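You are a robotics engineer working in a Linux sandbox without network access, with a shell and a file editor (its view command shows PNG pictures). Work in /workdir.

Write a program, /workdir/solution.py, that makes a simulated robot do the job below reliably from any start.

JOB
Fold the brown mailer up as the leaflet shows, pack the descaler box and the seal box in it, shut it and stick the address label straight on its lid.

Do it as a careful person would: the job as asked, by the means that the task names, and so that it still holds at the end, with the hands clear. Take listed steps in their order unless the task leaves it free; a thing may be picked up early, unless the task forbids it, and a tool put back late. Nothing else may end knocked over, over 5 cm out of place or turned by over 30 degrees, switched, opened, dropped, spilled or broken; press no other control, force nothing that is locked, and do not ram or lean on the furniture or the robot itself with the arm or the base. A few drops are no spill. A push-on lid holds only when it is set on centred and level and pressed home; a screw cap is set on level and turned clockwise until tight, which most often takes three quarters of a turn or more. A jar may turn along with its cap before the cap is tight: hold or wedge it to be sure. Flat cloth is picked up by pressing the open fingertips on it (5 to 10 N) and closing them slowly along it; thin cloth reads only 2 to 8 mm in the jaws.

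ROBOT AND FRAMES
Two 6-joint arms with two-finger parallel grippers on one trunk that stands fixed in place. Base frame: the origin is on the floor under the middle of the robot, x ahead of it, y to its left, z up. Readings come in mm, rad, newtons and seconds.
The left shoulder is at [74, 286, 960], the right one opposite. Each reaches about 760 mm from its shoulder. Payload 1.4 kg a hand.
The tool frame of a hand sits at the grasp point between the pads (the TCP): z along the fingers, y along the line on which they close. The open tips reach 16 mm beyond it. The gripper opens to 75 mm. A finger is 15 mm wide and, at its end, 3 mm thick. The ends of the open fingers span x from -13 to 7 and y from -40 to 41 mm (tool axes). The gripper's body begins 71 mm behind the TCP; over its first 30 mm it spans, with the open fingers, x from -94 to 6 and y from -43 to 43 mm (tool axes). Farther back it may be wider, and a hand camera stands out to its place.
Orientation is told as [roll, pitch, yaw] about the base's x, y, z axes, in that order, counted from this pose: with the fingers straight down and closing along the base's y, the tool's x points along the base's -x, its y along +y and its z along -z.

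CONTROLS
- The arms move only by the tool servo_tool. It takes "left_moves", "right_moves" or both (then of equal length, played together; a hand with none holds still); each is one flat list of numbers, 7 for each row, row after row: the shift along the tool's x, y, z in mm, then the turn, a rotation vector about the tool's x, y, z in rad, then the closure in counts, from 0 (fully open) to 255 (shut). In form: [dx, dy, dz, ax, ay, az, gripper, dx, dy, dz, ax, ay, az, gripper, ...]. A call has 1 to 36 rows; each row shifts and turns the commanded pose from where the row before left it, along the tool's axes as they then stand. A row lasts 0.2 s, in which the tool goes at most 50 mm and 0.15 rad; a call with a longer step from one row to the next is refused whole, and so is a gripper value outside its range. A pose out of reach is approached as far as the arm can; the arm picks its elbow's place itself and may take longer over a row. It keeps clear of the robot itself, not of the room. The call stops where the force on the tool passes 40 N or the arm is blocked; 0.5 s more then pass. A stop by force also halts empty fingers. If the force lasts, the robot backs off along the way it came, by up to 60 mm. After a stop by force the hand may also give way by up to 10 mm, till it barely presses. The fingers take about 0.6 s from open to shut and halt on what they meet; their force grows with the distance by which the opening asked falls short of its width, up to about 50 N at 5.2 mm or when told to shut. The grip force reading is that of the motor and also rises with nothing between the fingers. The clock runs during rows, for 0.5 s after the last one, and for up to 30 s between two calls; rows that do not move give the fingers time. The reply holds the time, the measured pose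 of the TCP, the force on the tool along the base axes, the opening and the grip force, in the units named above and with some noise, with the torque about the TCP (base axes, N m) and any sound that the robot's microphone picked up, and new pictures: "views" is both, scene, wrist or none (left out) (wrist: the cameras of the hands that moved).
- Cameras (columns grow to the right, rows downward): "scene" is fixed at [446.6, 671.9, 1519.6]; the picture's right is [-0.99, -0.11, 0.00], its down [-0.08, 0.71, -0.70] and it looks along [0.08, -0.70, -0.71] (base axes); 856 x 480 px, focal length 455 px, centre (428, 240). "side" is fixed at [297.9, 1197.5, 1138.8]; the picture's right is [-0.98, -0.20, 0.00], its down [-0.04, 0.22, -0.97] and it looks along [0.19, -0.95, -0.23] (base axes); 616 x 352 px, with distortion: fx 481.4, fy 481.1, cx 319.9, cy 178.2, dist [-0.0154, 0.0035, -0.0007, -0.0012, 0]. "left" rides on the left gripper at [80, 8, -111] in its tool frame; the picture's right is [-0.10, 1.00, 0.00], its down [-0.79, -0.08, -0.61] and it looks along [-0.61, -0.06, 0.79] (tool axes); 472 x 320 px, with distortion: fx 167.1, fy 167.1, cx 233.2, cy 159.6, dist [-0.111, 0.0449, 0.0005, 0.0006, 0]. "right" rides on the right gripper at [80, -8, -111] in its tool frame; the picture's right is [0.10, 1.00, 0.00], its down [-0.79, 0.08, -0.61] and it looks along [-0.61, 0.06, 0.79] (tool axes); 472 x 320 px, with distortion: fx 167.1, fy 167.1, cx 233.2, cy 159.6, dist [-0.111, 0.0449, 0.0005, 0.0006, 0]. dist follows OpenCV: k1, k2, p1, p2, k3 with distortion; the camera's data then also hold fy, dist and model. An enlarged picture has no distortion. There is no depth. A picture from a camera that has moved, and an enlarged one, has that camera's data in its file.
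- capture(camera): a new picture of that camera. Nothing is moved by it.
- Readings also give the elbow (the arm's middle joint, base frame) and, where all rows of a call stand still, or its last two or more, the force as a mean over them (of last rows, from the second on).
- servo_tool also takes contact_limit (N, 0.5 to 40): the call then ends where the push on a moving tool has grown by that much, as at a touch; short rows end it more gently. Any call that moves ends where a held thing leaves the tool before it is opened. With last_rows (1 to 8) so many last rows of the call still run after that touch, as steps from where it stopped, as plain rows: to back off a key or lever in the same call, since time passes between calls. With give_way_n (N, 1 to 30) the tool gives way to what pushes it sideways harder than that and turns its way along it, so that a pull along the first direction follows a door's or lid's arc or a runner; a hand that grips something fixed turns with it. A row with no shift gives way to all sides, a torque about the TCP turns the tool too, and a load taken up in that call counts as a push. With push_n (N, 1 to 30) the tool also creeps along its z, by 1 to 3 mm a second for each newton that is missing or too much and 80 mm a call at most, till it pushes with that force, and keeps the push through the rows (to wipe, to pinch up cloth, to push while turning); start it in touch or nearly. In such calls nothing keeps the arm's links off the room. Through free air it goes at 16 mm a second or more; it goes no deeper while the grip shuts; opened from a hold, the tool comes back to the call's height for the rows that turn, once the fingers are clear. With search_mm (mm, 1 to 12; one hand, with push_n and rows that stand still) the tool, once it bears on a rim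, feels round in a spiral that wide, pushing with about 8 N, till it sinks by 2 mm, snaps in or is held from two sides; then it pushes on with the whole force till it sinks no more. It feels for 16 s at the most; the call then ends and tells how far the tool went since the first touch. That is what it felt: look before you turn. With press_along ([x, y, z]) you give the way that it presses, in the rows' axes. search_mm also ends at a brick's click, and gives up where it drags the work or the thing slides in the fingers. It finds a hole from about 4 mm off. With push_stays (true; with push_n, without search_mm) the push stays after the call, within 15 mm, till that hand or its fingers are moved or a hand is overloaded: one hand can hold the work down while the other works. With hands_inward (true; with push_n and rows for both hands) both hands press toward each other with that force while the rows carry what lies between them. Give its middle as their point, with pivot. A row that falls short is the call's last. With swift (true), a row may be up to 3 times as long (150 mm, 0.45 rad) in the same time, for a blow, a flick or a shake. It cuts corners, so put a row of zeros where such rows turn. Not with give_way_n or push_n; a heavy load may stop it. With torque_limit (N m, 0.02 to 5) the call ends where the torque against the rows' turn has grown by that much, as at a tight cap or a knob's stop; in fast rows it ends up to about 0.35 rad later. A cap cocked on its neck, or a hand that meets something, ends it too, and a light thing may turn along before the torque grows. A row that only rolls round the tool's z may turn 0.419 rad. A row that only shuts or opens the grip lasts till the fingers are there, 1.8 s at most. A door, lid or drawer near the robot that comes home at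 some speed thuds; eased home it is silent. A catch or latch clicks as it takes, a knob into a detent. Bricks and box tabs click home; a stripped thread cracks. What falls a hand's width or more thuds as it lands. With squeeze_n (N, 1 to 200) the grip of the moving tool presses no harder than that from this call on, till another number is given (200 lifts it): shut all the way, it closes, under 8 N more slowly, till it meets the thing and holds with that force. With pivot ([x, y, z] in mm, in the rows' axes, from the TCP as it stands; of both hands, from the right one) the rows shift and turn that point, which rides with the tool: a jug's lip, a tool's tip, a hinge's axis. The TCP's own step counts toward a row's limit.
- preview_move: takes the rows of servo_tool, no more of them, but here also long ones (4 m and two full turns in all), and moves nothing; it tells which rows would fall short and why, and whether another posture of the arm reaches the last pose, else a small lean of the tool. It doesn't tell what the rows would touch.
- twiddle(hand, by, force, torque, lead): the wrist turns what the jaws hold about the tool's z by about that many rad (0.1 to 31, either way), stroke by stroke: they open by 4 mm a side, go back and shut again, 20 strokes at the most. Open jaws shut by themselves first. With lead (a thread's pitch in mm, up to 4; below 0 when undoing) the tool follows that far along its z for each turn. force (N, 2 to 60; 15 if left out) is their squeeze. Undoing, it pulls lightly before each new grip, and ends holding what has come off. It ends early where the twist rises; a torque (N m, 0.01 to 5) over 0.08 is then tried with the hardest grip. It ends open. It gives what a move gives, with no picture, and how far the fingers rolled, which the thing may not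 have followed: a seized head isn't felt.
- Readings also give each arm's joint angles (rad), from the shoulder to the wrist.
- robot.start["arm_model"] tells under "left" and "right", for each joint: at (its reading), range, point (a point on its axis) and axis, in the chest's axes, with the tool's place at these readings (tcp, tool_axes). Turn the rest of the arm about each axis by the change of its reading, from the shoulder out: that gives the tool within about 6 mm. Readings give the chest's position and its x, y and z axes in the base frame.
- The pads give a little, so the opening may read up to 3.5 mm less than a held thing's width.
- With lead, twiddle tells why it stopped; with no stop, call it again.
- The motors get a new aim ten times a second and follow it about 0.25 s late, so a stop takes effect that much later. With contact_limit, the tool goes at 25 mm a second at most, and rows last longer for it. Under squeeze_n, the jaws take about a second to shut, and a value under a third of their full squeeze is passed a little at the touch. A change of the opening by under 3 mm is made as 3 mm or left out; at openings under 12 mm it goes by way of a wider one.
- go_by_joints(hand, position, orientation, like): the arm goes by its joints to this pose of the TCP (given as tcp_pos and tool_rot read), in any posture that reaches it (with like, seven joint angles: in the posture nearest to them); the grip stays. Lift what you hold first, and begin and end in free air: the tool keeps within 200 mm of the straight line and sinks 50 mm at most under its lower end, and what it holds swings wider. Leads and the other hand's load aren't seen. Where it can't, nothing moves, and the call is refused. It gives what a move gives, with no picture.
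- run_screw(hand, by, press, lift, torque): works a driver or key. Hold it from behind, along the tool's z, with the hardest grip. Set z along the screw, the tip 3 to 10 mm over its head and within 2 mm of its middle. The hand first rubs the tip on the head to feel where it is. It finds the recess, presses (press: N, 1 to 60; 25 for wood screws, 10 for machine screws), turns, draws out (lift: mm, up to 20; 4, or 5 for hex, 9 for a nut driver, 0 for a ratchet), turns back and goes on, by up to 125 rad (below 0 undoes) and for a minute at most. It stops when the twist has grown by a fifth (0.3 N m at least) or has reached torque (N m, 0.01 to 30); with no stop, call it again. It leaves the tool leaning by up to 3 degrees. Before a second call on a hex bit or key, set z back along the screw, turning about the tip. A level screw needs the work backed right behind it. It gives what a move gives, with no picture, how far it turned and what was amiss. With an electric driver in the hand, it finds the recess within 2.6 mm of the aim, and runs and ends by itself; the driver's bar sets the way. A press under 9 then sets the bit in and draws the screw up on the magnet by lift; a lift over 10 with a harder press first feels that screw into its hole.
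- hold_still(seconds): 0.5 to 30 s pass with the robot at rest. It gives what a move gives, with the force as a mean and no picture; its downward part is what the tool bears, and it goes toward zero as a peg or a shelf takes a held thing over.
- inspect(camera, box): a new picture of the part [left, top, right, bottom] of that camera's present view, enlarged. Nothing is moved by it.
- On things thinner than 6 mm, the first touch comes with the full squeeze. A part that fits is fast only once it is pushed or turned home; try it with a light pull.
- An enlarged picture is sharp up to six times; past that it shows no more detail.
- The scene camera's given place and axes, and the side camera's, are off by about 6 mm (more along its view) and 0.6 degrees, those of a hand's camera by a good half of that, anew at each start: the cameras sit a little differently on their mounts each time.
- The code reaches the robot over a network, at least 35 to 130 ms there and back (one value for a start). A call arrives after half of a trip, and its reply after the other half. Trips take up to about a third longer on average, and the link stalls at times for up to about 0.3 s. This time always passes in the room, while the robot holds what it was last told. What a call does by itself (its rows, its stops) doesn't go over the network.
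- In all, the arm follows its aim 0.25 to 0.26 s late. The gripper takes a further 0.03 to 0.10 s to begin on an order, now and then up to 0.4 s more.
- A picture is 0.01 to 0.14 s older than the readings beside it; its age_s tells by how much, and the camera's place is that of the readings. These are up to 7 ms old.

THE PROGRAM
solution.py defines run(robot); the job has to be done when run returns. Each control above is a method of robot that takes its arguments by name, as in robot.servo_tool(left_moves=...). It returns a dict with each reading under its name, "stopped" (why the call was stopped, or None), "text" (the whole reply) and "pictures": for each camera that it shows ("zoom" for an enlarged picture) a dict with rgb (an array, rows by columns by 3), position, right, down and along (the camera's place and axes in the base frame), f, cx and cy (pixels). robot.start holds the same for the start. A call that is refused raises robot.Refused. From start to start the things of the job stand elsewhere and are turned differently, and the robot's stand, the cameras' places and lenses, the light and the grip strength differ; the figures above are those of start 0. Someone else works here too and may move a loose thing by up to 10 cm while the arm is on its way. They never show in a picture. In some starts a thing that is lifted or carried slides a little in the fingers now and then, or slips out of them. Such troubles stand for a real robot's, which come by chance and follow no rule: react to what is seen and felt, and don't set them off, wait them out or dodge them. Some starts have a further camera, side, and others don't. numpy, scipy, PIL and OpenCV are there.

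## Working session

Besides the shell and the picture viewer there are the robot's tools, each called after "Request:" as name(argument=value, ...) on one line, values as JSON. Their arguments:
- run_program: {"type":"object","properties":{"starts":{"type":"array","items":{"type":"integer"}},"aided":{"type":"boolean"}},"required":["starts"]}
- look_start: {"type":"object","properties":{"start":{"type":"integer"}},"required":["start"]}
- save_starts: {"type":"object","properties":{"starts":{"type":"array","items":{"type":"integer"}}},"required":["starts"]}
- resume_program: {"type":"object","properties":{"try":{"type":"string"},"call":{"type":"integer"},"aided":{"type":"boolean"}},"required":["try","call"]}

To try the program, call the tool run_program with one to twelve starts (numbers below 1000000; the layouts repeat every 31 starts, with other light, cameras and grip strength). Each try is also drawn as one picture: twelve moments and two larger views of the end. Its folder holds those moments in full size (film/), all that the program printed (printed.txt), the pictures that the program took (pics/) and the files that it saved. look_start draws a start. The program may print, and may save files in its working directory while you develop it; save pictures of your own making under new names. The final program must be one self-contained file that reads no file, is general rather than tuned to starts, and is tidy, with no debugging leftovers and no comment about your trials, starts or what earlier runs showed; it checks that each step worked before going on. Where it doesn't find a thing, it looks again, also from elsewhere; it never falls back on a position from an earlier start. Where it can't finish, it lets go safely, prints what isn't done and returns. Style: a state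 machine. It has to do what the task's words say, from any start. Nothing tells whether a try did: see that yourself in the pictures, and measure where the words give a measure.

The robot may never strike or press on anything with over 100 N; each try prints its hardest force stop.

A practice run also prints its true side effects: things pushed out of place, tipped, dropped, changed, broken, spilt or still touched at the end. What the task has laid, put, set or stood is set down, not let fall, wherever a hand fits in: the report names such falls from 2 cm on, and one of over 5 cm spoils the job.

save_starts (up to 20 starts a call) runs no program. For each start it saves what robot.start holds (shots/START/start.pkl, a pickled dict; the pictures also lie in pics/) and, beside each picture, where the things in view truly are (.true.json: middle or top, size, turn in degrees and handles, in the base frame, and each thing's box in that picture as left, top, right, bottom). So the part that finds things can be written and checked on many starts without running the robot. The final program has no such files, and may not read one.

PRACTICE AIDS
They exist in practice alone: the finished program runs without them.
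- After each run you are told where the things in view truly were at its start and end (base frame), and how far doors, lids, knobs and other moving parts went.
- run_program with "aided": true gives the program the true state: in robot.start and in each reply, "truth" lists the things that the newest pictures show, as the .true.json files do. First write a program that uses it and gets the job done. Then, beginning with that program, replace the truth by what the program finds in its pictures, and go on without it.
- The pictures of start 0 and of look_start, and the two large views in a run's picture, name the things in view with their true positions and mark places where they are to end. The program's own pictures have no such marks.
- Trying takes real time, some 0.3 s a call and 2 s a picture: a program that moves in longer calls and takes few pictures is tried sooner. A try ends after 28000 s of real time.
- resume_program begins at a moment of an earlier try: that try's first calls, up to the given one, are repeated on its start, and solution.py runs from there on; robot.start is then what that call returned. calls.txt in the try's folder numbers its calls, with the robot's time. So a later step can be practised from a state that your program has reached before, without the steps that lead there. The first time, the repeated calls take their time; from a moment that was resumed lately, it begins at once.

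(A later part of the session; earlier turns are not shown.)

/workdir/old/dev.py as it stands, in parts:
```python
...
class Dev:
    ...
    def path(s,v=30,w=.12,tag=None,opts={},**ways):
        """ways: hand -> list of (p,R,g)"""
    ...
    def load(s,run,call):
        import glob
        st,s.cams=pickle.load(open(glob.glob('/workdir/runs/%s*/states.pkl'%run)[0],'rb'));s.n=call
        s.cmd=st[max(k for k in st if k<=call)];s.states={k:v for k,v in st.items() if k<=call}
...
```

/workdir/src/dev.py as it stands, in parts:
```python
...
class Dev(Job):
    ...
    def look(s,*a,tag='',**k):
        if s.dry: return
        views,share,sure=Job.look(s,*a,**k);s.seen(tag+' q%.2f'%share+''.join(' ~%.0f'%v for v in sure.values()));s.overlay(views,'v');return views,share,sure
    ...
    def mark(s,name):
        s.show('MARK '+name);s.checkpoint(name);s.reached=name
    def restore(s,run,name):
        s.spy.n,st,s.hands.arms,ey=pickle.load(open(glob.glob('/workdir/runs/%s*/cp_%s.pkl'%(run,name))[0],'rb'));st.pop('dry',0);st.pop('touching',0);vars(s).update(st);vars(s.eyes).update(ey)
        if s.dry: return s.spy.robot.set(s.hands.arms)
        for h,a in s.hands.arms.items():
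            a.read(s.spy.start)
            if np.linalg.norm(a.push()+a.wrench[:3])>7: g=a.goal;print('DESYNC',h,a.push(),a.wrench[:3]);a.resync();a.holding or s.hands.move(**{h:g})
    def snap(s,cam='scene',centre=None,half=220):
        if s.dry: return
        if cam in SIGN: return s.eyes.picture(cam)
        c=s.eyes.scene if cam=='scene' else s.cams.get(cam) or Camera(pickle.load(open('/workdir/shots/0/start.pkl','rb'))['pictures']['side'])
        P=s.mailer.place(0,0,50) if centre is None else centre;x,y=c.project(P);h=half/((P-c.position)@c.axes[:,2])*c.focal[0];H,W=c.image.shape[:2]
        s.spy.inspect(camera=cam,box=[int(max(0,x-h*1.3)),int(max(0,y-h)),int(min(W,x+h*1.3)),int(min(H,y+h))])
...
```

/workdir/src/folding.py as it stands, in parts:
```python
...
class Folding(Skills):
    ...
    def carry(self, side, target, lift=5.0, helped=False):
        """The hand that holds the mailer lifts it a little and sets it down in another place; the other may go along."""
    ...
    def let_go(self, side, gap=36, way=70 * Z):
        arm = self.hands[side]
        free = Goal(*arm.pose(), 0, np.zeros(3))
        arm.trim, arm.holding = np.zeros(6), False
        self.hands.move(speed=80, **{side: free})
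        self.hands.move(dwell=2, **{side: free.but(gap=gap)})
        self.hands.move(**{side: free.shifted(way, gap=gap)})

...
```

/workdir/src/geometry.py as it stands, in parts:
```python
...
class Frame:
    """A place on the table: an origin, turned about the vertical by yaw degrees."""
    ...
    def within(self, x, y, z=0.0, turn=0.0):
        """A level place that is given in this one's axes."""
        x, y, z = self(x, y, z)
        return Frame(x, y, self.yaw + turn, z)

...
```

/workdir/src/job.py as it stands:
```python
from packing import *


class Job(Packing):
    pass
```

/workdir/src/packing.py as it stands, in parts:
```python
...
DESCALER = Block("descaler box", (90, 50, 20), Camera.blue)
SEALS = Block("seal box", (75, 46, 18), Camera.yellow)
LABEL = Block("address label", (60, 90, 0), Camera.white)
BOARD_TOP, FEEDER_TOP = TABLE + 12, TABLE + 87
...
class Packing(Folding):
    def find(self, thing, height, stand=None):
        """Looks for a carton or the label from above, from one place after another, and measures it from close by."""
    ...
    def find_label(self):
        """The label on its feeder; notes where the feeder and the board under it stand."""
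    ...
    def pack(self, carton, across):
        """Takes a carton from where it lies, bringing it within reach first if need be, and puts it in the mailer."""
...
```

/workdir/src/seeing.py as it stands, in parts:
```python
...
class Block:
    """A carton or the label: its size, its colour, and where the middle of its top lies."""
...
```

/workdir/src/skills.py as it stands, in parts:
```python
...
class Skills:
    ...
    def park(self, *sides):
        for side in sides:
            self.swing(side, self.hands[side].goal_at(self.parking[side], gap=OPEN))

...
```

```bash
cd /workdir; cat src/seeing.py; cat mock.py; cat lg.py
```

```text
from cameras import *

# ---------------------------------------------------------------- seeing the folded mailer


def panel_edges(step=4.0):
    """For each panel, points round the edge of both its faces, and the way along the edge at each."""
    edges = {}
    for name, (*_, corners) in PANELS.items():
        points, ways = [], []
        for a, b in zip(corners, corners[1:] + corners[:1]):
            a, b = vec(*a, 0), vec(*b, 0)
            count = max(1, int(np.linalg.norm(b - a) / step))
            points += [a + (b - a) * (i + 0.5) / count for i in range(count)]
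            ways += [unit(b - a)] * count
        edges[name] = np.vstack([points, points + CARD * Z]), np.vstack([ways, ways])
    return edges


def panel_rings():
    """Each panel's outline, with enough points on it to bend in a wide lens."""
    return {name: np.array([vec(*a, CARD / 2) + vec(*np.subtract(b, a), 0) * t
                            for a, b in zip(corners, corners[1:] + corners[:1]) for t in (0, 0.25, 0.5, 0.75)])
            for name, (*_, corners) in PANELS.items()}


def panel_grids(step=14.0):
    """Points spread over each panel."""
    grid = np.mgrid[-240:240:step, -130:310:step].reshape(2, -1).T
    return {name: np.vstack([RINGS[name]] + [vec(*p, CARD / 2) for p in grid if cv2.pointPolygonTest(np.float32(corners), p, False) > 0])
            for name, (*_, corners) in PANELS.items()}


EDGES, RINGS = panel_edges(), panel_rings()
GRIDS = panel_grids()


class Mailer:
    """Where the mailer lies and how far each of its creases is folded, in degrees."""

    def __init__(self, place, angles=()):
        self.place, self.angles = place, {**dict.fromkeys(PANELS, 0.0), **dict(angles)}

    def changed(self, change, names):
        return Mailer(self.place.moved(*change[:3]), {**self.angles, **{n: self.angles[n] + d for n, d in zip(names, change[3:])}})

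    def folded(self, angles, place=None):
        return Mailer(place or self.place, {**self.angles, **angles})

    def gripping(self, panel, spot, skew, gap=0.0, flat_side=None):
        """The goal with a spot of a panel between the pads. The fingers point toward its crease and along skew;
        unless told otherwise, their flat side faces away from skew."""
        turn, shift = self.poses()[panel]
        axes = tool_axes(skew - PANELS[panel][2], -skew if flat_side is None else flat_side)
        return Goal(turn @ vec(*spot, CARD / 2) + shift, turn @ axes, gap, np.zeros(3))

    def poses(self):
        return {name: (self.place.axes @ turn, self.place(shift)) for name, (turn, shift) in panel_poses(self.angles).items()}

    def point(self, panel, u, v, w=CARD / 2):
        turn, shift = self.poses()[panel]
        return turn @ vec(u, v, w) + shift

    def edges(self):
        poses = self.poses()
        return (np.vstack([EDGES[name][0] @ turn.T + shift for name, (turn, shift) in poses.items()]),
                np.vstack([EDGES[name][1] @ turn.T for name, (turn, _) in poses.items()]))

    def spheres(self):
        points = np.vstack([GRIDS[name] @ turn.T + shift for name, (turn, shift) in self.poses().items()])
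        return np.c_[points, np.full(len(points), 3.0)]

    def faces(self, finely=False):
        return [(RINGS[name] + w * Z) @ turn.T + shift for name, (turn, shift) in self.poses().items()
                for w in ((-CARD / 2, CARD / 2) if finely else (0,))]

    def looks(self, view):
        """How much each pixel looks like this thing, the image in which its edges show, and the pixels that tell nothing."""
        return view.camera.card(), view.camera.warmth(), view.hidden | view.camera.dark(2)


class Block:
    """A carton or the label: its size, its colour, and where the middle of its top lies."""

    def __init__(self, name, size, colour=None, place=None):
        self.name, self.size, self.colour, self.place = name, vec(*size), colour, place
        self.outline = np.array([(1, 1), (-1, 1), (-1, -1), (1, -1)]) * self.size[:2] / 2

    def at(self, place):
        return Block(self.name, self.size, self.colour, place)

    def changed(self, change, names):
        return self.at(self.place.moved(*change[:3]).raised(change[3:].sum()))

    def lines(self, count):
        top, share = np.c_[self.outline, np.zeros(4)], np.linspace(0, 1, count, endpoint=False)[:, None]
        bottom = top - self.size[2] * Z
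        ends = [*zip(top, np.roll(top, -1, 0)), *zip(bottom, np.roll(bottom, -1, 0)), *zip(top, bottom)]
        return [self.place(a + (b - a) * share) for a, b in ends[:12 if self.size[2] else 4]]

    def edges(self):
        lines = [line[2:-1:1 if k < 8 else 3] for k, line in enumerate(self.lines(20))]
        return np.vstack(lines), np.vstack([np.tile(unit(line[1] - line[0]), (len(line), 1)) for line in lines])

    def faces(self, finely=False):
        top = np.vstack(self.lines(4)[:4])
        return [top - depth * self.place.axes[:, 2] for depth in np.linspace(0, self.size[2], 1 + int(self.size[2] / 2))]

    def gaps(self, spheres):
        beyond = abs(self.place.local(spheres[:, :3]) + self.size[2] / 2 * Z) - self.size / 2
        return np.linalg.norm(np.maximum(beyond, 0), axis=1) + np.minimum(beyond.max(1), 0) - spheres[:, 3]

    def looks(self, view):
        tint = self.colour(view.camera)
        return np.clip(tint, 0, 1), tint, view.hidden

    def search(self, view, region, height, stand=None):
        """How well this thing matches at best in a view, and the thing in that place; it may lie on a dark stand of a given outline."""
        likeness, _, hidden = self.looks(view)
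        against = 1 - likeness if stand is None else view.camera.black()
        score, place = match_shape(view.camera, np.float32((likeness - against) / 2 * (hidden == 0)), [self.outline],
                                   12 if stand is None else stand, height, region, 3.0, range(-180, 0 if stand is None else 180, 6))
        return score, self.at(place)


def silhouette(thing, camera, scale, finely=False):
    mask = np.zeros([int(n * scale) for n in camera.image.shape[:2]], np.uint8)
    for face in thing.faces(finely):
        cv2.fillPoly(mask, [np.int32(np.clip((camera.project(face) + 0.5) * scale - 0.5, -4000, 4000) * 16)], 1, shift=4)
    return mask


class View:
    """A camera in its true place, and which of its pixels the robot hides."""

    def __init__(self, camera, hidden):
        self.camera, self.hidden = camera, np.uint8(hidden)


def cover_best(sights, thing, doubts, drift):
    """Moves a thing and what is doubtful of its shape, step by smaller step, till its silhouette covers its colour best."""
    names, ballots = list(doubts), []
    spread = vec(drift, drift, drift / 2.5, *doubts.values())
    change = np.zeros(len(spread))
    for camera, likeness, _, hidden in sights:
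        scale = (200 if isinstance(thing, Mailer) else 470) / camera.image.shape[1]
        size = [int(n * scale) for n in camera.image.shape[1::-1]]
        ballots.append((camera, scale, cv2.resize((likeness - 0.5) * (hidden == 0), size, interpolation=cv2.INTER_AREA)))

    def merit(x):
        moved = thing.changed(x, names)
        return sum((votes * silhouette(moved, camera, scale)).sum() for camera, scale, votes in ballots) - 2 * ((x / spread) ** 2).sum()

    best = merit(change)
    for size in (1, 0.5, 0.25, 0.25, 0.12):
        for k in range(len(spread)):
            for trial in [change + np.eye(len(spread))[k] * spread[k] * size * t for t in (-2, -1, -0.5, 0.5, 1, 2)]:
                score = merit(trial)
                if score > best:
                    best, change = score, trial
    return change, spread


def fit_thing(views, thing, doubts, drift=8.0):
    """The thing as the views show it, the share of its outline found, and how sure each doubtful measure now is."""
    names, sights = list(doubts), [(view.camera, *thing.looks(view)) for view in views]
    change, spread = cover_best(sights, thing, doubts, drift)
    for reach in (6, 4, 3, 2):
        guess, found, expected = thing.changed(change, names), [], 0
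        points, ways = guess.edges()
        for camera, likeness, image, hidden in sights:
            cover = silhouette(guess, camera, 2.0, True)
            pixels, normals = camera.normals(points, ways)
            normals *= np.where(sample(cover, 2 * (pixels + 3 * normals) + 0.5) > 0, -1, 1)[:, None]
            covered = [sample(cover, 2 * (pixels + k * normals) + 0.5) > 0 for k in (-3, 0.9, 2, 4)]
            seen = covered[0] & ~np.any(covered[1:], 0) & camera.shows(pixels) & (sample(hidden, pixels) == 0)
            if seen.sum() > 10:
                edges, fall = find_edges(image, pixels[seen], normals[seen], reach)
                clear = (fall > 0.2 * np.percentile(fall, 75)) & (sample(likeness, edges - 3 * normals[seen]) > 0.2)
                found.append((camera, np.flatnonzero(seen)[clear], edges[clear], normals[seen][clear]))
                expected += seen.sum()
        if not found:
            return thing, 0.0, doubts

        def misfit(x):
            points = thing.changed(x, names).edges()[0]
            return np.concatenate([((camera.project(points[used]) - edges) * normals).sum(1)
                                   for camera, used, edges, normals in found] + [x / spread])

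        fit = least_squares(misfit, change, loss="cauchy", f_scale=max(0.7, reach / 4), x_scale=spread, ftol=1e-4)
        change = fit.x
    sure = 2 * np.sqrt(np.diag(np.linalg.pinv(fit.jac.T @ fit.jac)))[3:]
    return thing.changed(change, names), (abs(fit.fun[:-len(spread)]) < 1.5).sum() / expected, dict(zip(names, sure))


class Eyes:
    """Takes pictures and puts their cameras in their true places."""

    def __init__(self, hands):
        self.hands, self.robot = hands, hands.robot
        self.scene = Camera(self.robot.start["pictures"]["scene"])
        self.scene_error = np.zeros(6), self.scene.position

    def picture(self, name):
        return Camera(self.robot.capture(camera=name)["pictures"][name])

    def share_hidden(self, spheres):
        """How much of the table the spheres hide from the scene camera."""
        rays = np.mgrid[220:700:30, -400:500:30, TABLE:TABLE + 1].reshape(3, -1).T - self.scene.position
        rays /= np.linalg.norm(rays, axis=1, keepdims=True)
        centres = spheres[:, :3] - self.scene.position
        return ((centres**2).sum(1) - (rays @ centres.T) ** 2 < (spheres[:, 3] + 15) ** 2).any(1).mean()

    def robot_mask(self, camera, sides):
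        mask = np.zeros(camera.image.shape[:2], np.uint8)
        for arm in (self.hands[side] for side in sides):
            for sphere in arm_spheres(arm.side, arm.joints + arm.errors[:6], arm.gap):
                centre = sphere[:3] + arm.errors[6:9]
                depth = (centre - camera.position) @ camera.axes[:, 2]
                if depth > 1.5 * sphere[3]:
                    radius = (sphere[3] + 5) / depth * camera.focal[0] + 2
                    cv2.circle(mask, [int(v) for v in camera.project(centre)], int(radius), 1, -1)
        return mask

    def hand_view(self, side):
        arm, camera = self.hands[side], self.picture(side)
        true = true_camera(arm, camera, joints_of_picture(arm, camera), arm.errors)
        hidden = hand_mask(in_hand(camera, side, arm.errors[11:]), arm.gap) | self.robot_mask(true, set(SIGN) - {side})
        return View(true, hidden)

    def scene_view(self, centre=None, half=300.0):
        if centre is None:
            camera = self.picture("scene")
        else:
            given = self.scene.moved(*self.scene_error)
            pixels = given.project(centre + half * np.array([X, -X, Y, -Y, 0.8 * Z]))
            size = vec(*self.scene.image.shape[1::-1])
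            box = np.r_[np.clip(pixels.min(0), 0, size - 40), np.clip(pixels.max(0), 40, size)]
            camera = Camera(self.robot.inspect(camera="scene", box=[int(v) for v in box])["pictures"]["zoom"])
        camera = camera.moved(*self.scene_error)
        return View(camera, self.robot_mask(camera, SIGN))
"""dry run: python3 mock.py START ; ideal arms, drawn pictures; reports clearances"""
import sys,glob,json,pickle,runpy,os; sys.path.insert(0,'/workdir/src')
import dev
from dev import *
class Mock:
    dry=True
    class Refused(Exception): pass
    def __init__(s,n):
        s.start=pickle.load(open(f'/workdir/shots/{n}/start.pkl','rb'));s.r=dict(s.start);s.k=0
        s.c={h:[*arm_points(h,Arm(h,s.r).joints)[:2],0] for h in SIGN};s.job=None
    def set(s,arms):
        s.c={h:[*arm_points(h,a.aim)[:2],255*(1-a.goal.gap/75)] for h,a in arms.items()}
    def out(s):
        for h,c in s.c.items():
            p,R=c[:2]
            if s.job and h in s.loaded: p,R,_=arm_points(h,s.loaded[h])
            s.r[h+'_tcp_pos']=list(p);s.r[h+'_tool_rot']=list(Rotation.from_matrix(R*[-1,1,-1]).as_euler('xyz'));s.r[h+'_finger_gap']=75*(1-c[2]/255)
        return dict(s.r,stopped=None,text='')
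    loaded={}
    def __getattr__(s,n): return lambda **k:s.out()
def play(self,steps,options):
    """ideal motion, with checks"""
    w={};job=JOB[0];job.spy.n+=1;self.heard='click, click'
    for goals in (dict(zip(steps,row)) for row in zip(*steps.values())):
        for h,g in goals.items():
            a=self[h];a.goal=g;a.trim=np.zeros(6);a.aim=a.aim_for(g);a.joints=a.joints_for(g);a.gap=max(g.gap,2.3)
            for q in(a.aim,a.joints):
                if joint_room(q)<.1: w[h+' reach']=min(w.get(h+' reach',(9,)),(round(joint_room(q),2),str(np.degrees(q).round())))
            if min(a.aim[4],np.pi-a.aim[4])<.2: w[h+' singular']=1
        def low(k,v,lim):
            if v<lim: w[k]=min(w.get(k,99),round(v))
        sp={h:arm_spheres(h,self[h].aim,self[h].gap) for h in SIGN};low('arms(aim)',gap_between(*sp.values()),5)
        for h in steps: low(h+' trunk',gap_to_trunk(sp[h]),0)
        sp={h:arm_spheres(h,self[h].joints,self[h].gap) for h in SIGN};low('arms',gap_between(*sp.values()),20)
        for h in steps:
            g=goals[h];P=hand_points(g.gap)@g.axes.T+g.position;low(h+' table',min(P[:,2].min(),(sp[h][:29,2]-sp[h][:29,3]).min())-TABLE,-.5)
            low(h+' board',(np.hypot(np.maximum(sp[h][:,1]-20,0),np.maximum(sp[h][:,2]-830,0))-sp[h][:,3]).min() if getattr(job,'mind_board',True) else 9,0)
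            if job.mailer:
                for name,(T,sh) in job.mailer.poses().items():
                    if name in getattr(job,'touching',()) or not any(abs(job.mailer.angles[k])>5 for k in chain(name)): continue
                    L=(sp[h][:,:3]-sh)@T;poly=np.float32(PANELS[name][3]);near=abs(L[:,2]-1.5)<sp[h][:,3]+1
                    for l,r in zip(L[near],sp[h][near,3]):
                        if r>11: low(h+' '+name,np.hypot(max(0,-cv2.pointPolygonTest(poly,(l[0],l[1]),True)),l[2]-1.5)-r-1.5,0)
    if w:
        f=[x for x in traceback.extract_stack() if x.filename.endswith(('job.py','solution.py','skills.py','folding.py','packing.py'))][-1];key=(f.name,f.lineno,tuple(w))
        if key not in SAID or os.environ.get('ALL'): print('MOCK',f.name,f.lineno,w,file=sys.stderr)
        SAID.add(key)
SAID=set()
def chain(n): return [] if n is None else [n]+chain(PANELS[n][0])
def hand_points(gap):
    P=[(x,s*(gap/2+y),z) for s in(-1,1) for x,z,t in((7,16,3),(-7,16,3),(-22,-3,8),(-44,-23,15),(-64,-36,20),(-101,-47,25),(7,-50,25),(7,-70,27),(-94,-70,27)) for y in(0,t)]
    return np.array(P+[(x,y,z) for x in(-94,6) for y in(-43,43) for z in(-71,-101)]+[(x,y,z) for x in(70,105) for y in(-22,22) for z in(-100,-136)],float)
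JOB=[]
if __name__=='__main__':
    Hands.play=play;Hands.settle=lambda *a,**k:None;Arm.correct=lambda *a,**k:None;Hands.wait=lambda *a,**k:None
    init=Dev.__init__
    def init2(s,r): init(s,r);JOB.append(s)
    Dev.__init__=init2;n=int(sys.argv[1]) if len(sys.argv)>1 else 0
    def fb(s): s.park('left','right');x,y,a=json.load(open('/workdir/truepose.json'))[n];s.mailer=Mailer(Frame(x,y,np.degrees(a)))
    Dev.find_blank=fb
    def cal(s):
        for h in SIGN:
            G=s.calibration_goals(h,11)
            for g in G: s.swing(h,g)
            s.park(h)
        s.misses=0
    Dev.calibrate=cal;Dev.crush=lambda *a,**k:None
    os.makedirs('/tmp/mock',exist_ok=True);os.chdir('/tmp/mock')
    if not os.environ.get('V'): sys.stdout=open('out.txt','w')
    try: runpy.run_path('/workdir/solution.py')['run'](Mock(n))
    finally:
        sys.stdout.flush();print('mock done',[l for l in open('out.txt') if 'TROUBLE' in l],file=sys.stderr)
"""python3 lg.py RUN FROM TO [keep-regex] : part of a try's log, short"""
import sys,re,glob
f=glob.glob('/workdir/runs/%s*/log.txt'%sys.argv[1])[0];a,b=int(sys.argv[2]),int(sys.argv[3]);keep=re.compile(sys.argv[4] if len(sys.argv)>4 else '.')
n=0
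for l in open(f):
    m=re.match(r'#(\d+)',l);n=int(m[1]) if m else n
    if a<=n<=b and not l.startswith('checkpoint'):
        print(' '.join(w for w in l.split() if not re.match(r'^[A-Za-z]+[=?]-?\d+$',w) or (keep.match(w) and '?' not in w))[:210])
```

```bash
cd /workdir; cat solution.py; cat src/cameras.py | sed -n 1,140p
```

```text
import sys; sys.path.insert(0,'/workdir/src')
from dev import *
@quietly
def run(d):
    d.restore('082_start0','K');H=d.hands;d.mind_board=False;d.mailer.angles['lid']=90;d.held=None
    if d.dry:
        label=LABEL.at(Frame(616,-241,-17,827));d.fixtures=[]
    else: label=d.find_label()
    print(d.plan_label(label))
    def lab(tag): t=d.spy.things().get('address label',{});print(tag,[t.get(k) for k in('centre','yaw','tilt','foot_top_z')])
    d.label=label;d.mark('K1')
    d.peel('right',label,(20,32,70,1));lab('peeled');d.mark('K2')
    d.stick('right',(30,24,70,1),180);lab('stuck');d.mark('K3')
    d.dab(d.label_spot(180));lab('dabbed');d.snap(centre=d.label_spot(180).origin,half=90)
from arms import *
from mailer import *

# ---------------------------------------------------------------- cameras


class Camera:
    """A picture and the place from which it was taken."""

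    def __init__(self, picture):
        self.image = picture["rgb"].astype(np.float32)
        self.position = vec(*picture["position"])
        u, _, vt = np.linalg.svd(np.array([picture["right"], picture["down"], picture["along"]], float).T)
        self.axes = u @ vt
        self.focal = vec(picture["f"], picture.get("fy", picture["f"]))
        self.centre = vec(picture["cx"], picture["cy"]) - 0.5
        self.lens = np.zeros(5) if picture.get("dist") is None else vec(*picture["dist"])

    def placed(self, position, axes):
        other = object.__new__(Camera)
        vars(other).update(vars(self), position=position, axes=axes)
        return other

    def moved(self, change, pivot):
        turn = rotation(change[3:])
        return self.placed(pivot + turn @ (self.position - pivot) + change[:3], turn @ self.axes)

    def project(self, points):
        local = (points - self.position) @ self.axes
        depth = np.maximum(local[..., 2], 1e-3)
        x, y = local[..., 0] / depth, local[..., 1] / depth
        k1, k2, p1, p2, _ = self.lens
        r = np.minimum(x * x + y * y, 9)
        k = 1 + k1 * r + k2 * r * r
        return np.stack([x * k + 2 * p1 * x * y + p2 * (r + 2 * x * x),
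                         y * k + p1 * (r + 2 * y * y) + 2 * p2 * x * y], -1) * self.focal + self.centre

    def shows(self, pixels, border=3):
        return ((pixels > border) & (pixels < vec(*self.image.shape[1::-1]) - 1 - border)).all(-1)

    def normals(self, points, ways):
        """Pixels of edge points, and the picture's direction to the right of the way along the edge."""
        pixels = self.project(points)
        normals = (self.project(points + 0.1 * ways) - pixels)[:, ::-1] * [-1, 1]
        return pixels, normals / (np.linalg.norm(normals, axis=1, keepdims=True) + 1e-9)

    def warmth(self):
        return self.image[..., 0] - self.image[..., 2]

    def card(self):
        """How much each pixel looks like brown card: about 1 on card, 0 on the table and on dark things."""
        red, green, blue = cv2.GaussianBlur(self.image, (0, 0), 1).transpose(2, 0, 1)
        tint = (red - blue) / (red + green + blue + 30)
        browns = tint[(tint > 0.1) & (tint < 0.25)]
        level = np.percentile(browns, 70) if browns.size > 300 else 0.16
        return np.clip((tint - level + 0.1) / 0.05, 0, 1)

    def filled(self, image):
        """An image of this camera with its fine dark print closed over."""
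        return cv2.morphologyEx(image, cv2.MORPH_CLOSE, np.ones((5, 5)))

    def blue(self):
        red, green, blue = self.image.transpose(2, 0, 1)
        return self.filled((blue - (red + green) / 2) / (red + green + blue + 30)) / 0.22

    def yellow(self):
        red, green, blue = self.image.transpose(2, 0, 1)
        return (self.filled((np.minimum(red, green) - blue) / (red + green + blue + 30)) - 0.1) / 0.16

    def white(self):
        least = self.filled(self.image.min(2))
        return (least / np.percentile(least, 99.8) - 0.4) / 0.5

    def black(self):
        return np.clip((0.55 - self.image.max(2) / np.percentile(self.image.min(2), 99.8)) / 0.12, 0, 1)

    def dark(self, grow=3):
        value = cv2.GaussianBlur(self.image.max(2), (0, 0), 1)
        return cv2.dilate(np.uint8(value < 0.42 * np.percentile(value, 85)), np.ones((2 * grow + 1,) * 2)) > 0


def sample(image, pixels):
    return map_coordinates(image, [pixels[..., 1], pixels[..., 0]], order=1, mode="nearest")


def find_edges(image, pixels, normals, reach):
    """Along each normal, the place where the image falls most steeply, and how steeply."""
    steps = np.arange(-reach - 2, reach + 2.01, 0.5)
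    line = pixels[:, None] + steps[:, None] * normals[:, None]
    beside = (normals[:, ::-1] * [1, -1])[:, None]
    fall = -2 * gaussian_filter1d(sum(sample(image, line + k * beside) for k in (-1, 0, 1)) / 3, 1.6, axis=1, order=1)
    best, rows = 4 + np.argmax(fall[:, 4:-4], 1), np.arange(len(pixels))
    a, b, c = (fall[rows, best + k] for k in (-1, 0, 1))
    offsets = steps[best] + 0.5 * np.clip(0.5 * (a - c) / np.minimum(a - 2 * b + c, -1e-6), -1, 1)
    return pixels + offsets[:, None] * normals, b


def fit_camera(camera, image, points, ways, pivot, spread, reaches, hidden):
    """The change of the camera's pose that lays known edges on those in the image, its covariance, and the share found."""
    change = np.zeros(6)
    for reach in reaches:
        pixels, normals = camera.moved(change, pivot).normals(points, ways)
        seen = camera.shows(pixels) & (sample(hidden, pixels) == 0)
        if seen.sum() < 40:
            return None
        edges, fall = find_edges(image, pixels[seen], normals[seen], reach)
        clear = fall > 0.3 * np.percentile(fall, 75)
        used, edges, normals = points[seen][clear], edges[clear], normals[seen][clear]

        def misfit(x):
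            return np.r_[((camera.moved(x, pivot).project(used) - edges) * normals).sum(1), 0.3 * x / spread]

        fit = least_squares(misfit, change, loss="cauchy", f_scale=max(0.3, reach / 6), x_scale=spread)
        change = fit.x
    return change, 0.25 * np.linalg.inv(fit.jac.T @ fit.jac), (abs(fit.fun[:-6]) < 0.6).sum() / seen.sum()


def on_table(camera, image, left, far, size, step, height=TABLE):
    """The image as seen from above: rows run toward the robot from x = far, columns to its right from y = left."""
    rows, columns = np.mgrid[:size[0], :size[1]]
    pixels = camera.project(np.stack([far - rows * step, left - columns * step, np.full(size, height)], -1)).astype(np.float32)
    return cv2.remap(image, pixels[..., 0], pixels[..., 1], cv2.INTER_LINEAR)


def match_shape(camera, votes, shape, surround, height, region, step, yaws):
    """How well and where, on a level, polygons best cover the votes for them while their surround covers those against.
    The surround is a polygon, or a ring of that width; the region is the least and the greatest x and y."""
    half = int((np.linalg.norm(np.vstack(shape), axis=1).max() + np.linalg.norm(np.atleast_2d(surround), axis=1).max()) / step)
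    (near, right), (far, left) = np.array(region) + vec(-1, 1)[:, None] * half * step
    level = on_table(camera, votes, left, far, (int((far - near) / step), int((left - right) / step)), step, height)

    def drawn(polygons, yaw):
        canvas = np.zeros((2 * half + 1,) * 2, np.float32)
        for corners in polygons:
            cv2.fillPoly(canvas, [np.int32(np.round(half - (np.array(corners) @ about(Z, yaw)[:2, :2].T)[:, ::-1] / step))], 1)
        return canvas

    best = (-1, None)
    for yaw in yaws:
        inside = drawn(shape, yaw)
```

```bash
cd /workdir; cat > solution.py <<'E'
import sys; sys.path.insert(0,'/workdir/src')
from dev import *
@quietly
def run(d):
    d.restore('069_start0','P');H=d.hands;d.mind_board=False;d.touching=tuple(PANELS)
    d.carry('right',Frame(430,172,-55));d.let_go('right');d.held=None
    d.look({'lid':8},8);d.mark('Q0')
    d.cartons={}
    if d.dry:
        t={x['name']:x for x in json.load(open('/workdir/shots/0/pics/000_scene.true.json'))['things']} if 0 else None
        label=LABEL.at(Frame(616,-241,-17,827));d.fixtures=[Block("feeder", (120, 118, 75), place=label.place.within(0, 38))]
        d.label=label
        return
    d.label=d.find_label()
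    d.cartons[SEALS.name]=d.find(SEALS,BOARD_TOP+18)[0];d.mark('Q1')
    d.pack(DESCALER,-31);d.snap(half=130);d.mark('Q2')
    d.pack(SEALS,33);d.park('right');d.snap(half=130);d.look({'lid':8},8);d.mark('Q3')
E
python3 mock.py 0; ls runs | tail -3; ls shots/0 shots/0/pics
```

```text
084_start0
085_start0
086_start0
shots/0:
pics
start.pkl

shots/0/pics:
000_left.json
000_left.png
000_left.true.json
000_right.json
000_right.png
000_right.true.json
000_scene.json
000_scene.png
000_scene.true.json
000_side.json
000_side.png
000_side.true.jsonmock done []
```

Request:
resume_program(try="069_start0", call=449, aided=true)

```text
start 0: the program ran to its end; ended at 769 s after 54 calls; force stops 0; side effects: sp descaler is still touched; picture: runs/087_start0/film.png
truly, at the start (base frame, mm): brown mailer middle [424.0, 115.0, 741.0], turned -84.0 degrees; descaler box middle [561.0, -416.0, 762.0], turned -17.0 degrees; brown mailer inside top [428.0, 115.0, 743.0], turned -84.0 degrees; seal box middle [586.0, -335.0, 761.0], turned -17.0 degrees; address label middle [616.0, -241.0, 827.0], turned -17.0 degrees; brown mailer right front ear middle [345.0, -16.0, 741.0], turned to -0.0 degrees (shut 90.0, open 0.0); brown mailer front wall middle [332.0, 106.0, 741.0], turned to 0.0 degrees (shut 90.0, open 0.0); brown mailer right outer wall middle [437.0, -15.0, 741.0], turned to 0.0 degrees (shut 90.0, open 0.0); brown mailer right wall top middle [440.0, -49.0, 741.0], turned to 0.0 degrees (shut 90.0, open 0.0); brown mailer left front ear middle [321.0, 228.0, 741.0], turned to -0.0 degrees (shut 90.0, open 0.0); brown mailer right inner wall middle [443.0, -84.0, 741.0], turned to 0.0 degrees (shut 90.0, open 0.0); brown mailer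 left outer wall middle [412.0, 244.0, 741.0], turned to 0.0 degrees (shut 90.0, open 0.0); brown mailer right back ear middle [527.0, 2.0, 741.0], turned to 0.0 degrees (shut 90.0, open 0.0); brown mailer back wall middle [517.0, 124.0, 741.0], turned to -0.0 degrees (shut 90.0, open 0.0); brown mailer left wall top middle [408.0, 279.0, 741.0], turned to 0.0 degrees (shut 90.0, open 0.0); brown mailer left inner wall middle [405.0, 313.0, 741.0], turned to 0.0 degrees (shut 90.0, open 0.0)
truly, at the end (base frame, mm): brown mailer middle [460.0, 198.0, 741.0], turned -62.0 degrees; descaler box middle [391.0, 201.0, 857.0], turned 28.0 degrees; brown mailer inside top [464.0, 200.0, 743.0], turned -62.0 degrees; seal box middle [586.0, -335.0, 761.0], turned -17.0 degrees; address label middle [616.0, -241.0, 827.0], turned -17.0 degrees; brown mailer front wall middle [406.0, 169.0, 773.0], turned to 90.9 degrees (shut 90.0, open 0.0); brown mailer left front ear middle [386.0, 264.0, 771.0], turned to 93.4 degrees (shut 90.0, open 0.0); brown mailer lid middle [524.0, 233.0, 864.0], turned to -5.3 degrees (shut 90.0, open 0.0); brown mailer left back ear middle [445.0, 301.0, 773.0], turned to 84.2 degrees (shut 90.0, open 0.0); brown mailer left lid wing middle [472.0, 330.0, 865.0], turned to 0.0 degrees (shut 90.0, open 0.0); brown mailer back wall middle [515.0, 228.0, 773.0], turned to 87.2 degrees (shut 90.0, open 0.0); brown mailer right front ear middle [476.0, 98.0, 771.0], turned to 87.5 degrees (shut 90.0, open 0.0); brown mailer left outer wall middle [398.0, 313.0, 742.0], turned to 0.0 degrees (shut 90.0, open 0.0); brown mailer right inner wall middle [514.0, 98.0, 810.0], turned to 58.2 degrees (shut 90.0, open 0.0); brown mailer tuck flap middle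 [535.0, 239.0, 951.0], turned to 0.4 degrees (shut 90.0, open 0.0); brown mailer right back ear middle [538.0, 129.0, 773.0], turned to 84.0 degrees (shut 90.0, open 0.0)
truly, parts that move: brown mailer right front ear turns from 90 (shut) to 0 (open) degrees: -0 at the start, -60.2 to 149.5 on the way, 87.5 at the end; brown mailer front wall turns from 90 (shut) to 0 (open) degrees: 0 at the start, 0 to 158.5 on the way, 90.9 at the end; brown mailer right outer wall turns from 90 (shut) to 0 (open) degrees: 0 at the start, 0 to 90.4 on the way, 47.2 at the end; brown mailer right wall top turns from 90 (shut) to 0 (open) degrees: 0 at the start, 0 to 87.3 on the way, 44.5 at the end; brown mailer left front ear turns from 90 (shut) to 0 (open) degrees: -0 at the start, -60.2 to 164.4 on the way, 93.4 at the end; brown mailer right inner wall turns from 90 (shut) to 0 (open) degrees: 0 at the start, -3 to 111 on the way, 58.2 at the end; brown mailer left outer wall turns from 90 (shut) to 0 (open) degrees: 0 at the start, 0 to 0.8 on the way, 0 at the end; brown mailer right back ear turns from 90 (shut) to 0 (open) degrees: 0 at the start, -76.1 to 148.2 on the way, 84 at the end
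TROUBLE the right hand cannot reach [450. 226. 819.] ['16, in run', '136, in pack', '112, in put', '254, in move']
reached Q1
```

```bash
cd /workdir; cat runs/087_start0/log.txt | cut -c1-260
```

```text
#453 set down |r e-16,28,47 F0,4,-16 o132 | 459,198,741 y-62 B=87 F=90 lfe=93 LID=-5 rbe=97 rfe=88 RI=80 RO=56 RT=38
   seen  q0.45 ~0 [462.6 197.4] -62.9 front=90 back=88 lid=-7 lfe=90 lbe=90 lo=90 lr=90 li=90 rfe=90 rbe=90 ro=90 rr=90 ri=90
#458 MARK Q0 | 460,198,741 y-62 B=87 F=90 lfe=93 LID=-5 rbe=84 rfe=87 RI=58 RO=47 RT=44
checkpoint Q0 call 458
#461 address label from (480, -220): 0.92 [ 613. -248.  827.] -18
#464    close 0.91 1.00 [ 612.4 -246.4  828.3] -17.9 true [616.0, -241.0, 827.0] -17.0
#467 seal box from (480, -220): 0.65 [ 574. -341.  770.] -24
#470    close 0.72 1.00 [ 581.4 -343.9  780.3] -17.9 true [586.0, -335.0, 761.0] -17.0
#470 MARK Q1 | 460,198,741 y-62 B?87 F?90 lfe=93 LID?-5 rbe?84 rfe?87 RI?58 RO?47 RT?44
checkpoint Q1 call 470
#473 descaler box from (480, -220): 0.47 [ 553. -419.  772.] -18
#476 descaler box from (580, -330): 0.54 [ 554. -424.  772.] -18
#479 descaler box from (600, -130): 0.27 [ 493. -287.  772.] -138
#482 descaler box from (350, -330): 0.60 [ 546. -421.  772.] -18
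#485    close 0.49 0.97 [ 556.4 -421.7  771.7] -17.8 true [561.0, -416.0, 762.0] -17.0
#488    close 0.62 1.00 [ 558.4 -428.9  765.9] -18.0 true [561.0, -416.0, 762.0] -17.0
#488 grasp 12 (0, 38, 0)
#494    before 1.00 [ 558.6 -423.7  771.6] -17.9 true [561.0, -416.0, 762.0] -17.0
#499 astride |r e-0,-1,-0 F1,1,-2 o4 | 460,198,741 y-62 B?87 F?90 lfe=93 LID?-5 rbe?84 rfe?87 RI?58 RO?47 RT?44
#500 closed |r e-0,-1,-0 F1,1,-2 o4 g49.2 | 460,198,741 y-62 B?87 F?90 lfe=93 LID?-5 rbe?84 rfe?87 RI?58 RO?47 RT?44
TROUBLE the right hand cannot reach [450. 226. 819.] ['16, in run', '136, in pack', '112, in put', '254, in move']
#502 trouble |l e1,11,3 F1,2,-4 o11 |r e-0,-5,-7 F0,-0,1 o8 g49.2 | 460,198,741 y-62 B=87 F=90 lbe=84 lfe=93 LID=-5 rbe=84 rfe=87 RI=58 RO?47 RT?44
```

View /workdir/runs/087_start0/film.png

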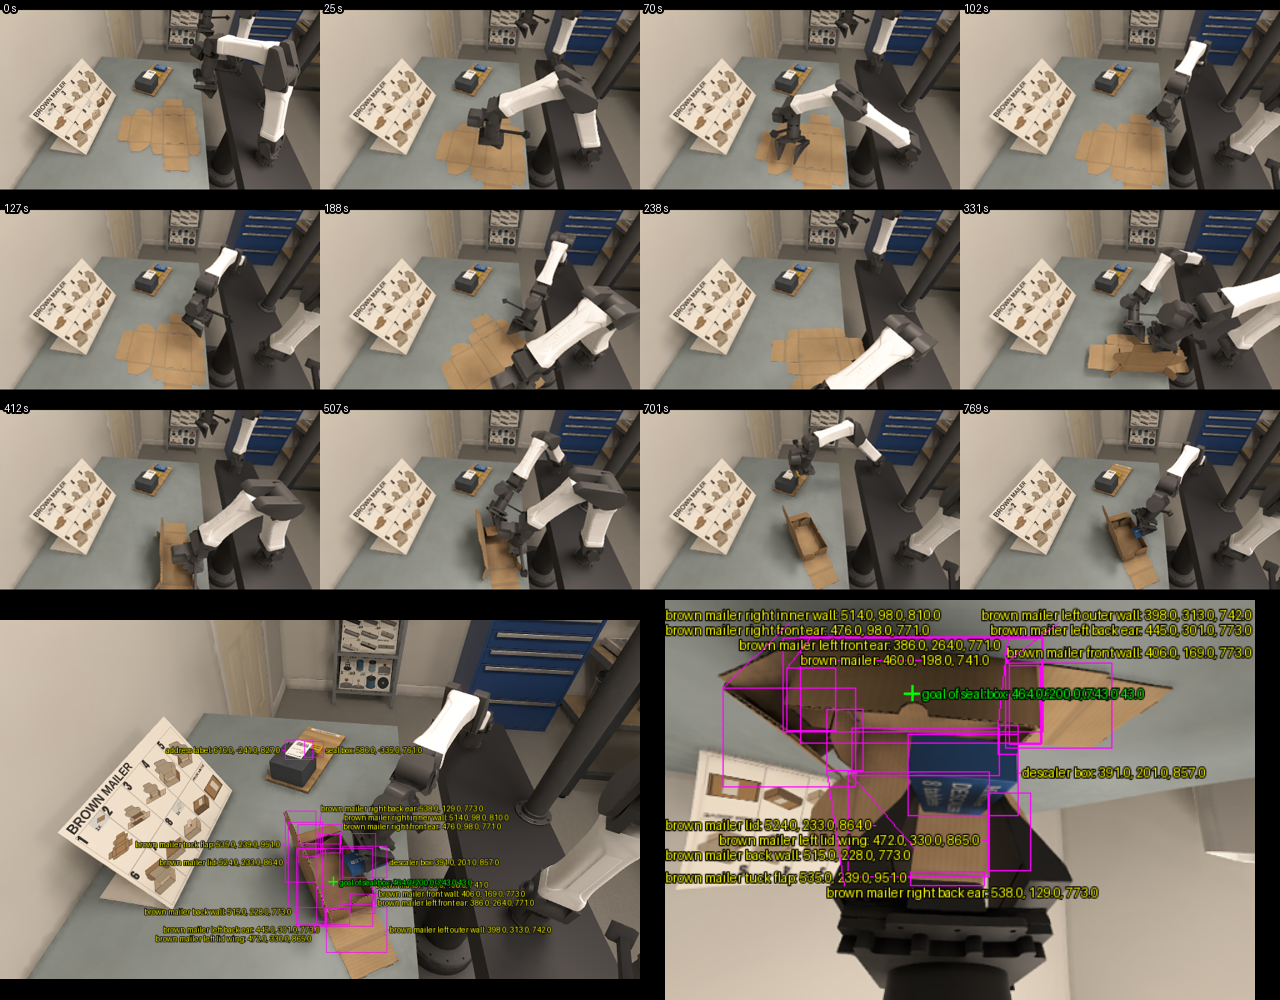

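```bash
cd /workdir; for s in 1 2 3 4 5 6; do echo "== $s"; f=$(ls -d runs/07*_start$s | head -1); grep -E "push 135|unpinned|press|MARK B|MARK F" $f/log.txt | awk '{print}' | sed -E 's/ [a-zA-Z]+\?-?[0-9]+//g; s/ (lfe|rfe|lbe|lw|rw|TF|RO|LO|RT|LT|RI|LI)=-?[0-9]+//g' | cut -c1-150 | awk 'NR<=40' | awk '/press/{n++; if(n%2==0 && n<30) next} {print}' ; done
```

```text
== 1
#169 push 135 |l e2,1,-2 F-0,-7,-6 | 405,241,741 y8 B=134 LID=-36
#172 unpinned |l e0,7,-8 F0,-3,-7 | 405,241,741 y8 B=134 LID=-8
#174 press 0.55 [ -1. -39.  25.] 148 |l e-1,0,-5 F-0,-3,-14 | 404,232,741 y8 B=138 LID=-7 rbe=-5
#176 press 0.95 [ -2. -42.  19.] 155 |l e-1,-1,-2 F-0,-6,-27 | 404,232,741 y8 B=145 LID=-7 rbe=-19
#178 press 1 [ -4. -43.  16.] 160 |l e-0,-1,-1 F-0,-7,-29 | 404,232,741 y8 B=149 LID=-7 rbe=-31
#180 press 1 [ -4. -45.  14.] 163 |l e-0,-1,-2 F-0,-7,-29 | 404,232,741 y8 B=153 LID=-7 rbe=-45
#184 MARK B | 404,206,741 y8 B=88 LID=-6 rbe=-22
#229 press 0.8 [35. 41. 22.] 152 |l e-0,1,-3 F-0,4,-19 |r e-1,-1,-3 F-0,1,-8 | 400,296,741 y6 B=85 F=146 LID=-4 rbe=-21
#231 press 1 [34. 44. 18.] 157 |l e-1,1,-2 F-0,5,-24 |r e-0,-0,-1 F-0,1,-8 | 400,296,741 y6 B=85 F=151 LID=-4 rbe=-21
#238 MARK F | 397,322,741 y7 B=84 F=88 LID=-5 rbe=-21
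== 2
#171 push 135 |l e1,4,-1 F-0,-8,-6 | 395,234,741 y8 B=133 LID=-33
#174 unpinned |l e1,5,-8 F-0,-2,-6 | 395,234,741 y8 B=134 LID=-10
#176 press 0.55 [  0. -34.  27.] 142 |l e-0,2,-5 F0,-3,-14 | 395,229,741 y8 B=139 LID=-9 rbe=-6
#178 press 0.95 [ -0. -35.  21.] 149 |l e-0,-2,-2 F0,-6,-27 | 395,229,741 y8 B=146 LID=-9 rbe=-20
#180 press 1 [ -1. -37.  19.] 153 |l e0,-1,-1 F0,-7,-30 | 395,229,741 y8 B=150 LID=-9 rbe=-32
#182 press 1 [ -1. -39.  17.] 157 |l e-0,-1,-2 F0,-7,-29 | 395,229,741 y8 B=154 LID=-9 rbe=-50
#187 MARK B | 397,199,741 y7 B=91 LID=-9 rbe=-34
#229 press 0.55 [37. 39. 26.] 147 |l e-0,1,-2 F0,3,-13 |r e-1,-3,-4 F-0,2,-9 | 401,282,741 y6 B=88 F=144 LID=-8 rbe=-34
#231 press 0.95 [36. 41. 22.] 152 |l e-0,1,-2 F0,5,-23 |r e-1,-1,-2 F-0,2,-8 | 401,282,741 y6 B=88 F=149 LID=-8 rbe=-34
#233 press 1 [36. 43. 18.] 158 |l e0,2,-3 F0,5,-24 |r e-2,-2,-3 F0,2,-9 | 401,282,741 y6 B=88 F=155 LID=-8 rbe=-34
#240 MARK F | 401,309,742 y8 B=86 F=91 LID=-8 rbe=-34
== 3
#143 push 135 |l e-1,3,-2 F-0,-8,-6 | 405,245,741 y8 B=132 LID=-34
#146 unpinned |l e-0,6,-9 F-0,-3,-6 | 405,244,741 y8 B=133 LID=-9
#148 press 0.55 [ -4. -34.  25.] 144 |l e-1,1,-5 F-0,-3,-14 | 404,239,741 y8 B=138 LID=-9 rbe=-4
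#150 press 0.95 [ -6. -37.  19.] 153 |l e-1,-2,-2 F-0,-6,-27 | 404,239,741 y8 B=144 LID=-9 rbe=-17
#152 press 1 [ -8. -38.  16.] 158 |l e-0,-1,-1 F-0,-7,-29 | 404,239,741 y8 B=149 LID=-9 rbe=-29
#154 press 1 [ -8. -39.  14.] 160 |l e0,-1,-1 F-0,-7,-30 | 404,239,741 y8 B=152 LID=-9 rbe=-41
#159 MARK B | 407,206,741 y8 B=89 LID=-8 rbe=-25
== 4
#154 push 135 |l e2,4,-2 F-1,-8,-5 | 397,241,741 y6 B=133 LID=-35
#157 unpinned |l e2,7,-10 F0,-3,-6 | 397,240,741 y6 B=134 LID=-10
#159 press 0.55 [  3. -30.  22.] 143 |l e-1,4,-7 F-0,-4,-13 | 397,236,741 y6 B=138 LID=-10 rbe=-5
#161 press 0.95 [  2. -29.  17.] 150 |l e-0,-1,-1 F0,-6,-27 | 397,236,741 y6 B=144 LID=-10 rbe=-17
#163 press 1 [ -0. -31.  15.] 154 |l e-1,-1,-1 F0,-7,-30 | 397,236,741 y6 B=148 LID=-10 rbe=-27
#165 press 1 [ -1. -31.  14.] 156 |l e-0,-0,-1 F0,-7,-30 | 397,236,741 y6 B=150 LID=-10 rbe=-33
#167 press 1 [ -1. -32.  12.] 159 |l e0,-1,-1 F0,-7,-30 | 397,236,741 y6 B=153 LID=-10 rbe=-45
#172 MARK B | 395,199,741 y5 B=89 LID=-10 rbe=-27
TROUBLE a move was cut short: stopped in row 5 (right hand): the arm was blocked (hand on something outside); the commanded pose is now the measured o
== 5
== 6
#155 push 135 |l e-1,4,-3 F-0,-7,-5 | 393,230,741 y11 B=134 LID=-35
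#158 unpinned |l e1,2,-5 F0,-2,-7 | 393,230,741 y11 B=136 LID=-9 rbe=-2
#160 press 0.55 [ -1. -37.  30.] 141 |l e-1,-1,-2 F0,-3,-15 | 393,229,741 y11 B=141 LID=-9 rbe=-10
#162 press 0.95 [ -2. -41.  26.] 148 |l e-0,-2,-2 F0,-6,-28 | 393,229,741 y11 B=148 LID=-9 rbe=-26
#164 press 1 [ -2. -44.  22.] 153 |l e0,-1,-2 F0,-6,-29 | 393,229,741 y11 B=154 LID=-9 rbe=-46
#166 press 1 [ -2. -47.  16.] 161 |l e-0,-0,-1 F0,-7,-30 | 393,229,741 y11 B=162 LID=-9 rbe=-77
#170 MARK B | 395,211,741 y11 B=93 LID=-8 rbe=-38
#211 press 0.8 [41. 43. 26.] 148 |l e-1,1,-2 F0,4,-19 |r e-1,-1,-3 F-1,1,-8 | 399,296,741 y9 B=90 F=147 LID=-6 rbe=-38
#213 press 1 [41. 45. 23.] 153 |l e0,1,-2 F0,5,-24 |r e-1,-1,-2 F-1,1,-8 | 399,296,741 y9 B=90 F=152 LID=-6 rbe=-38
#221 MARK F | 398,321,742 y6 B=89 F=91 LID=-7 rbe=-38
```

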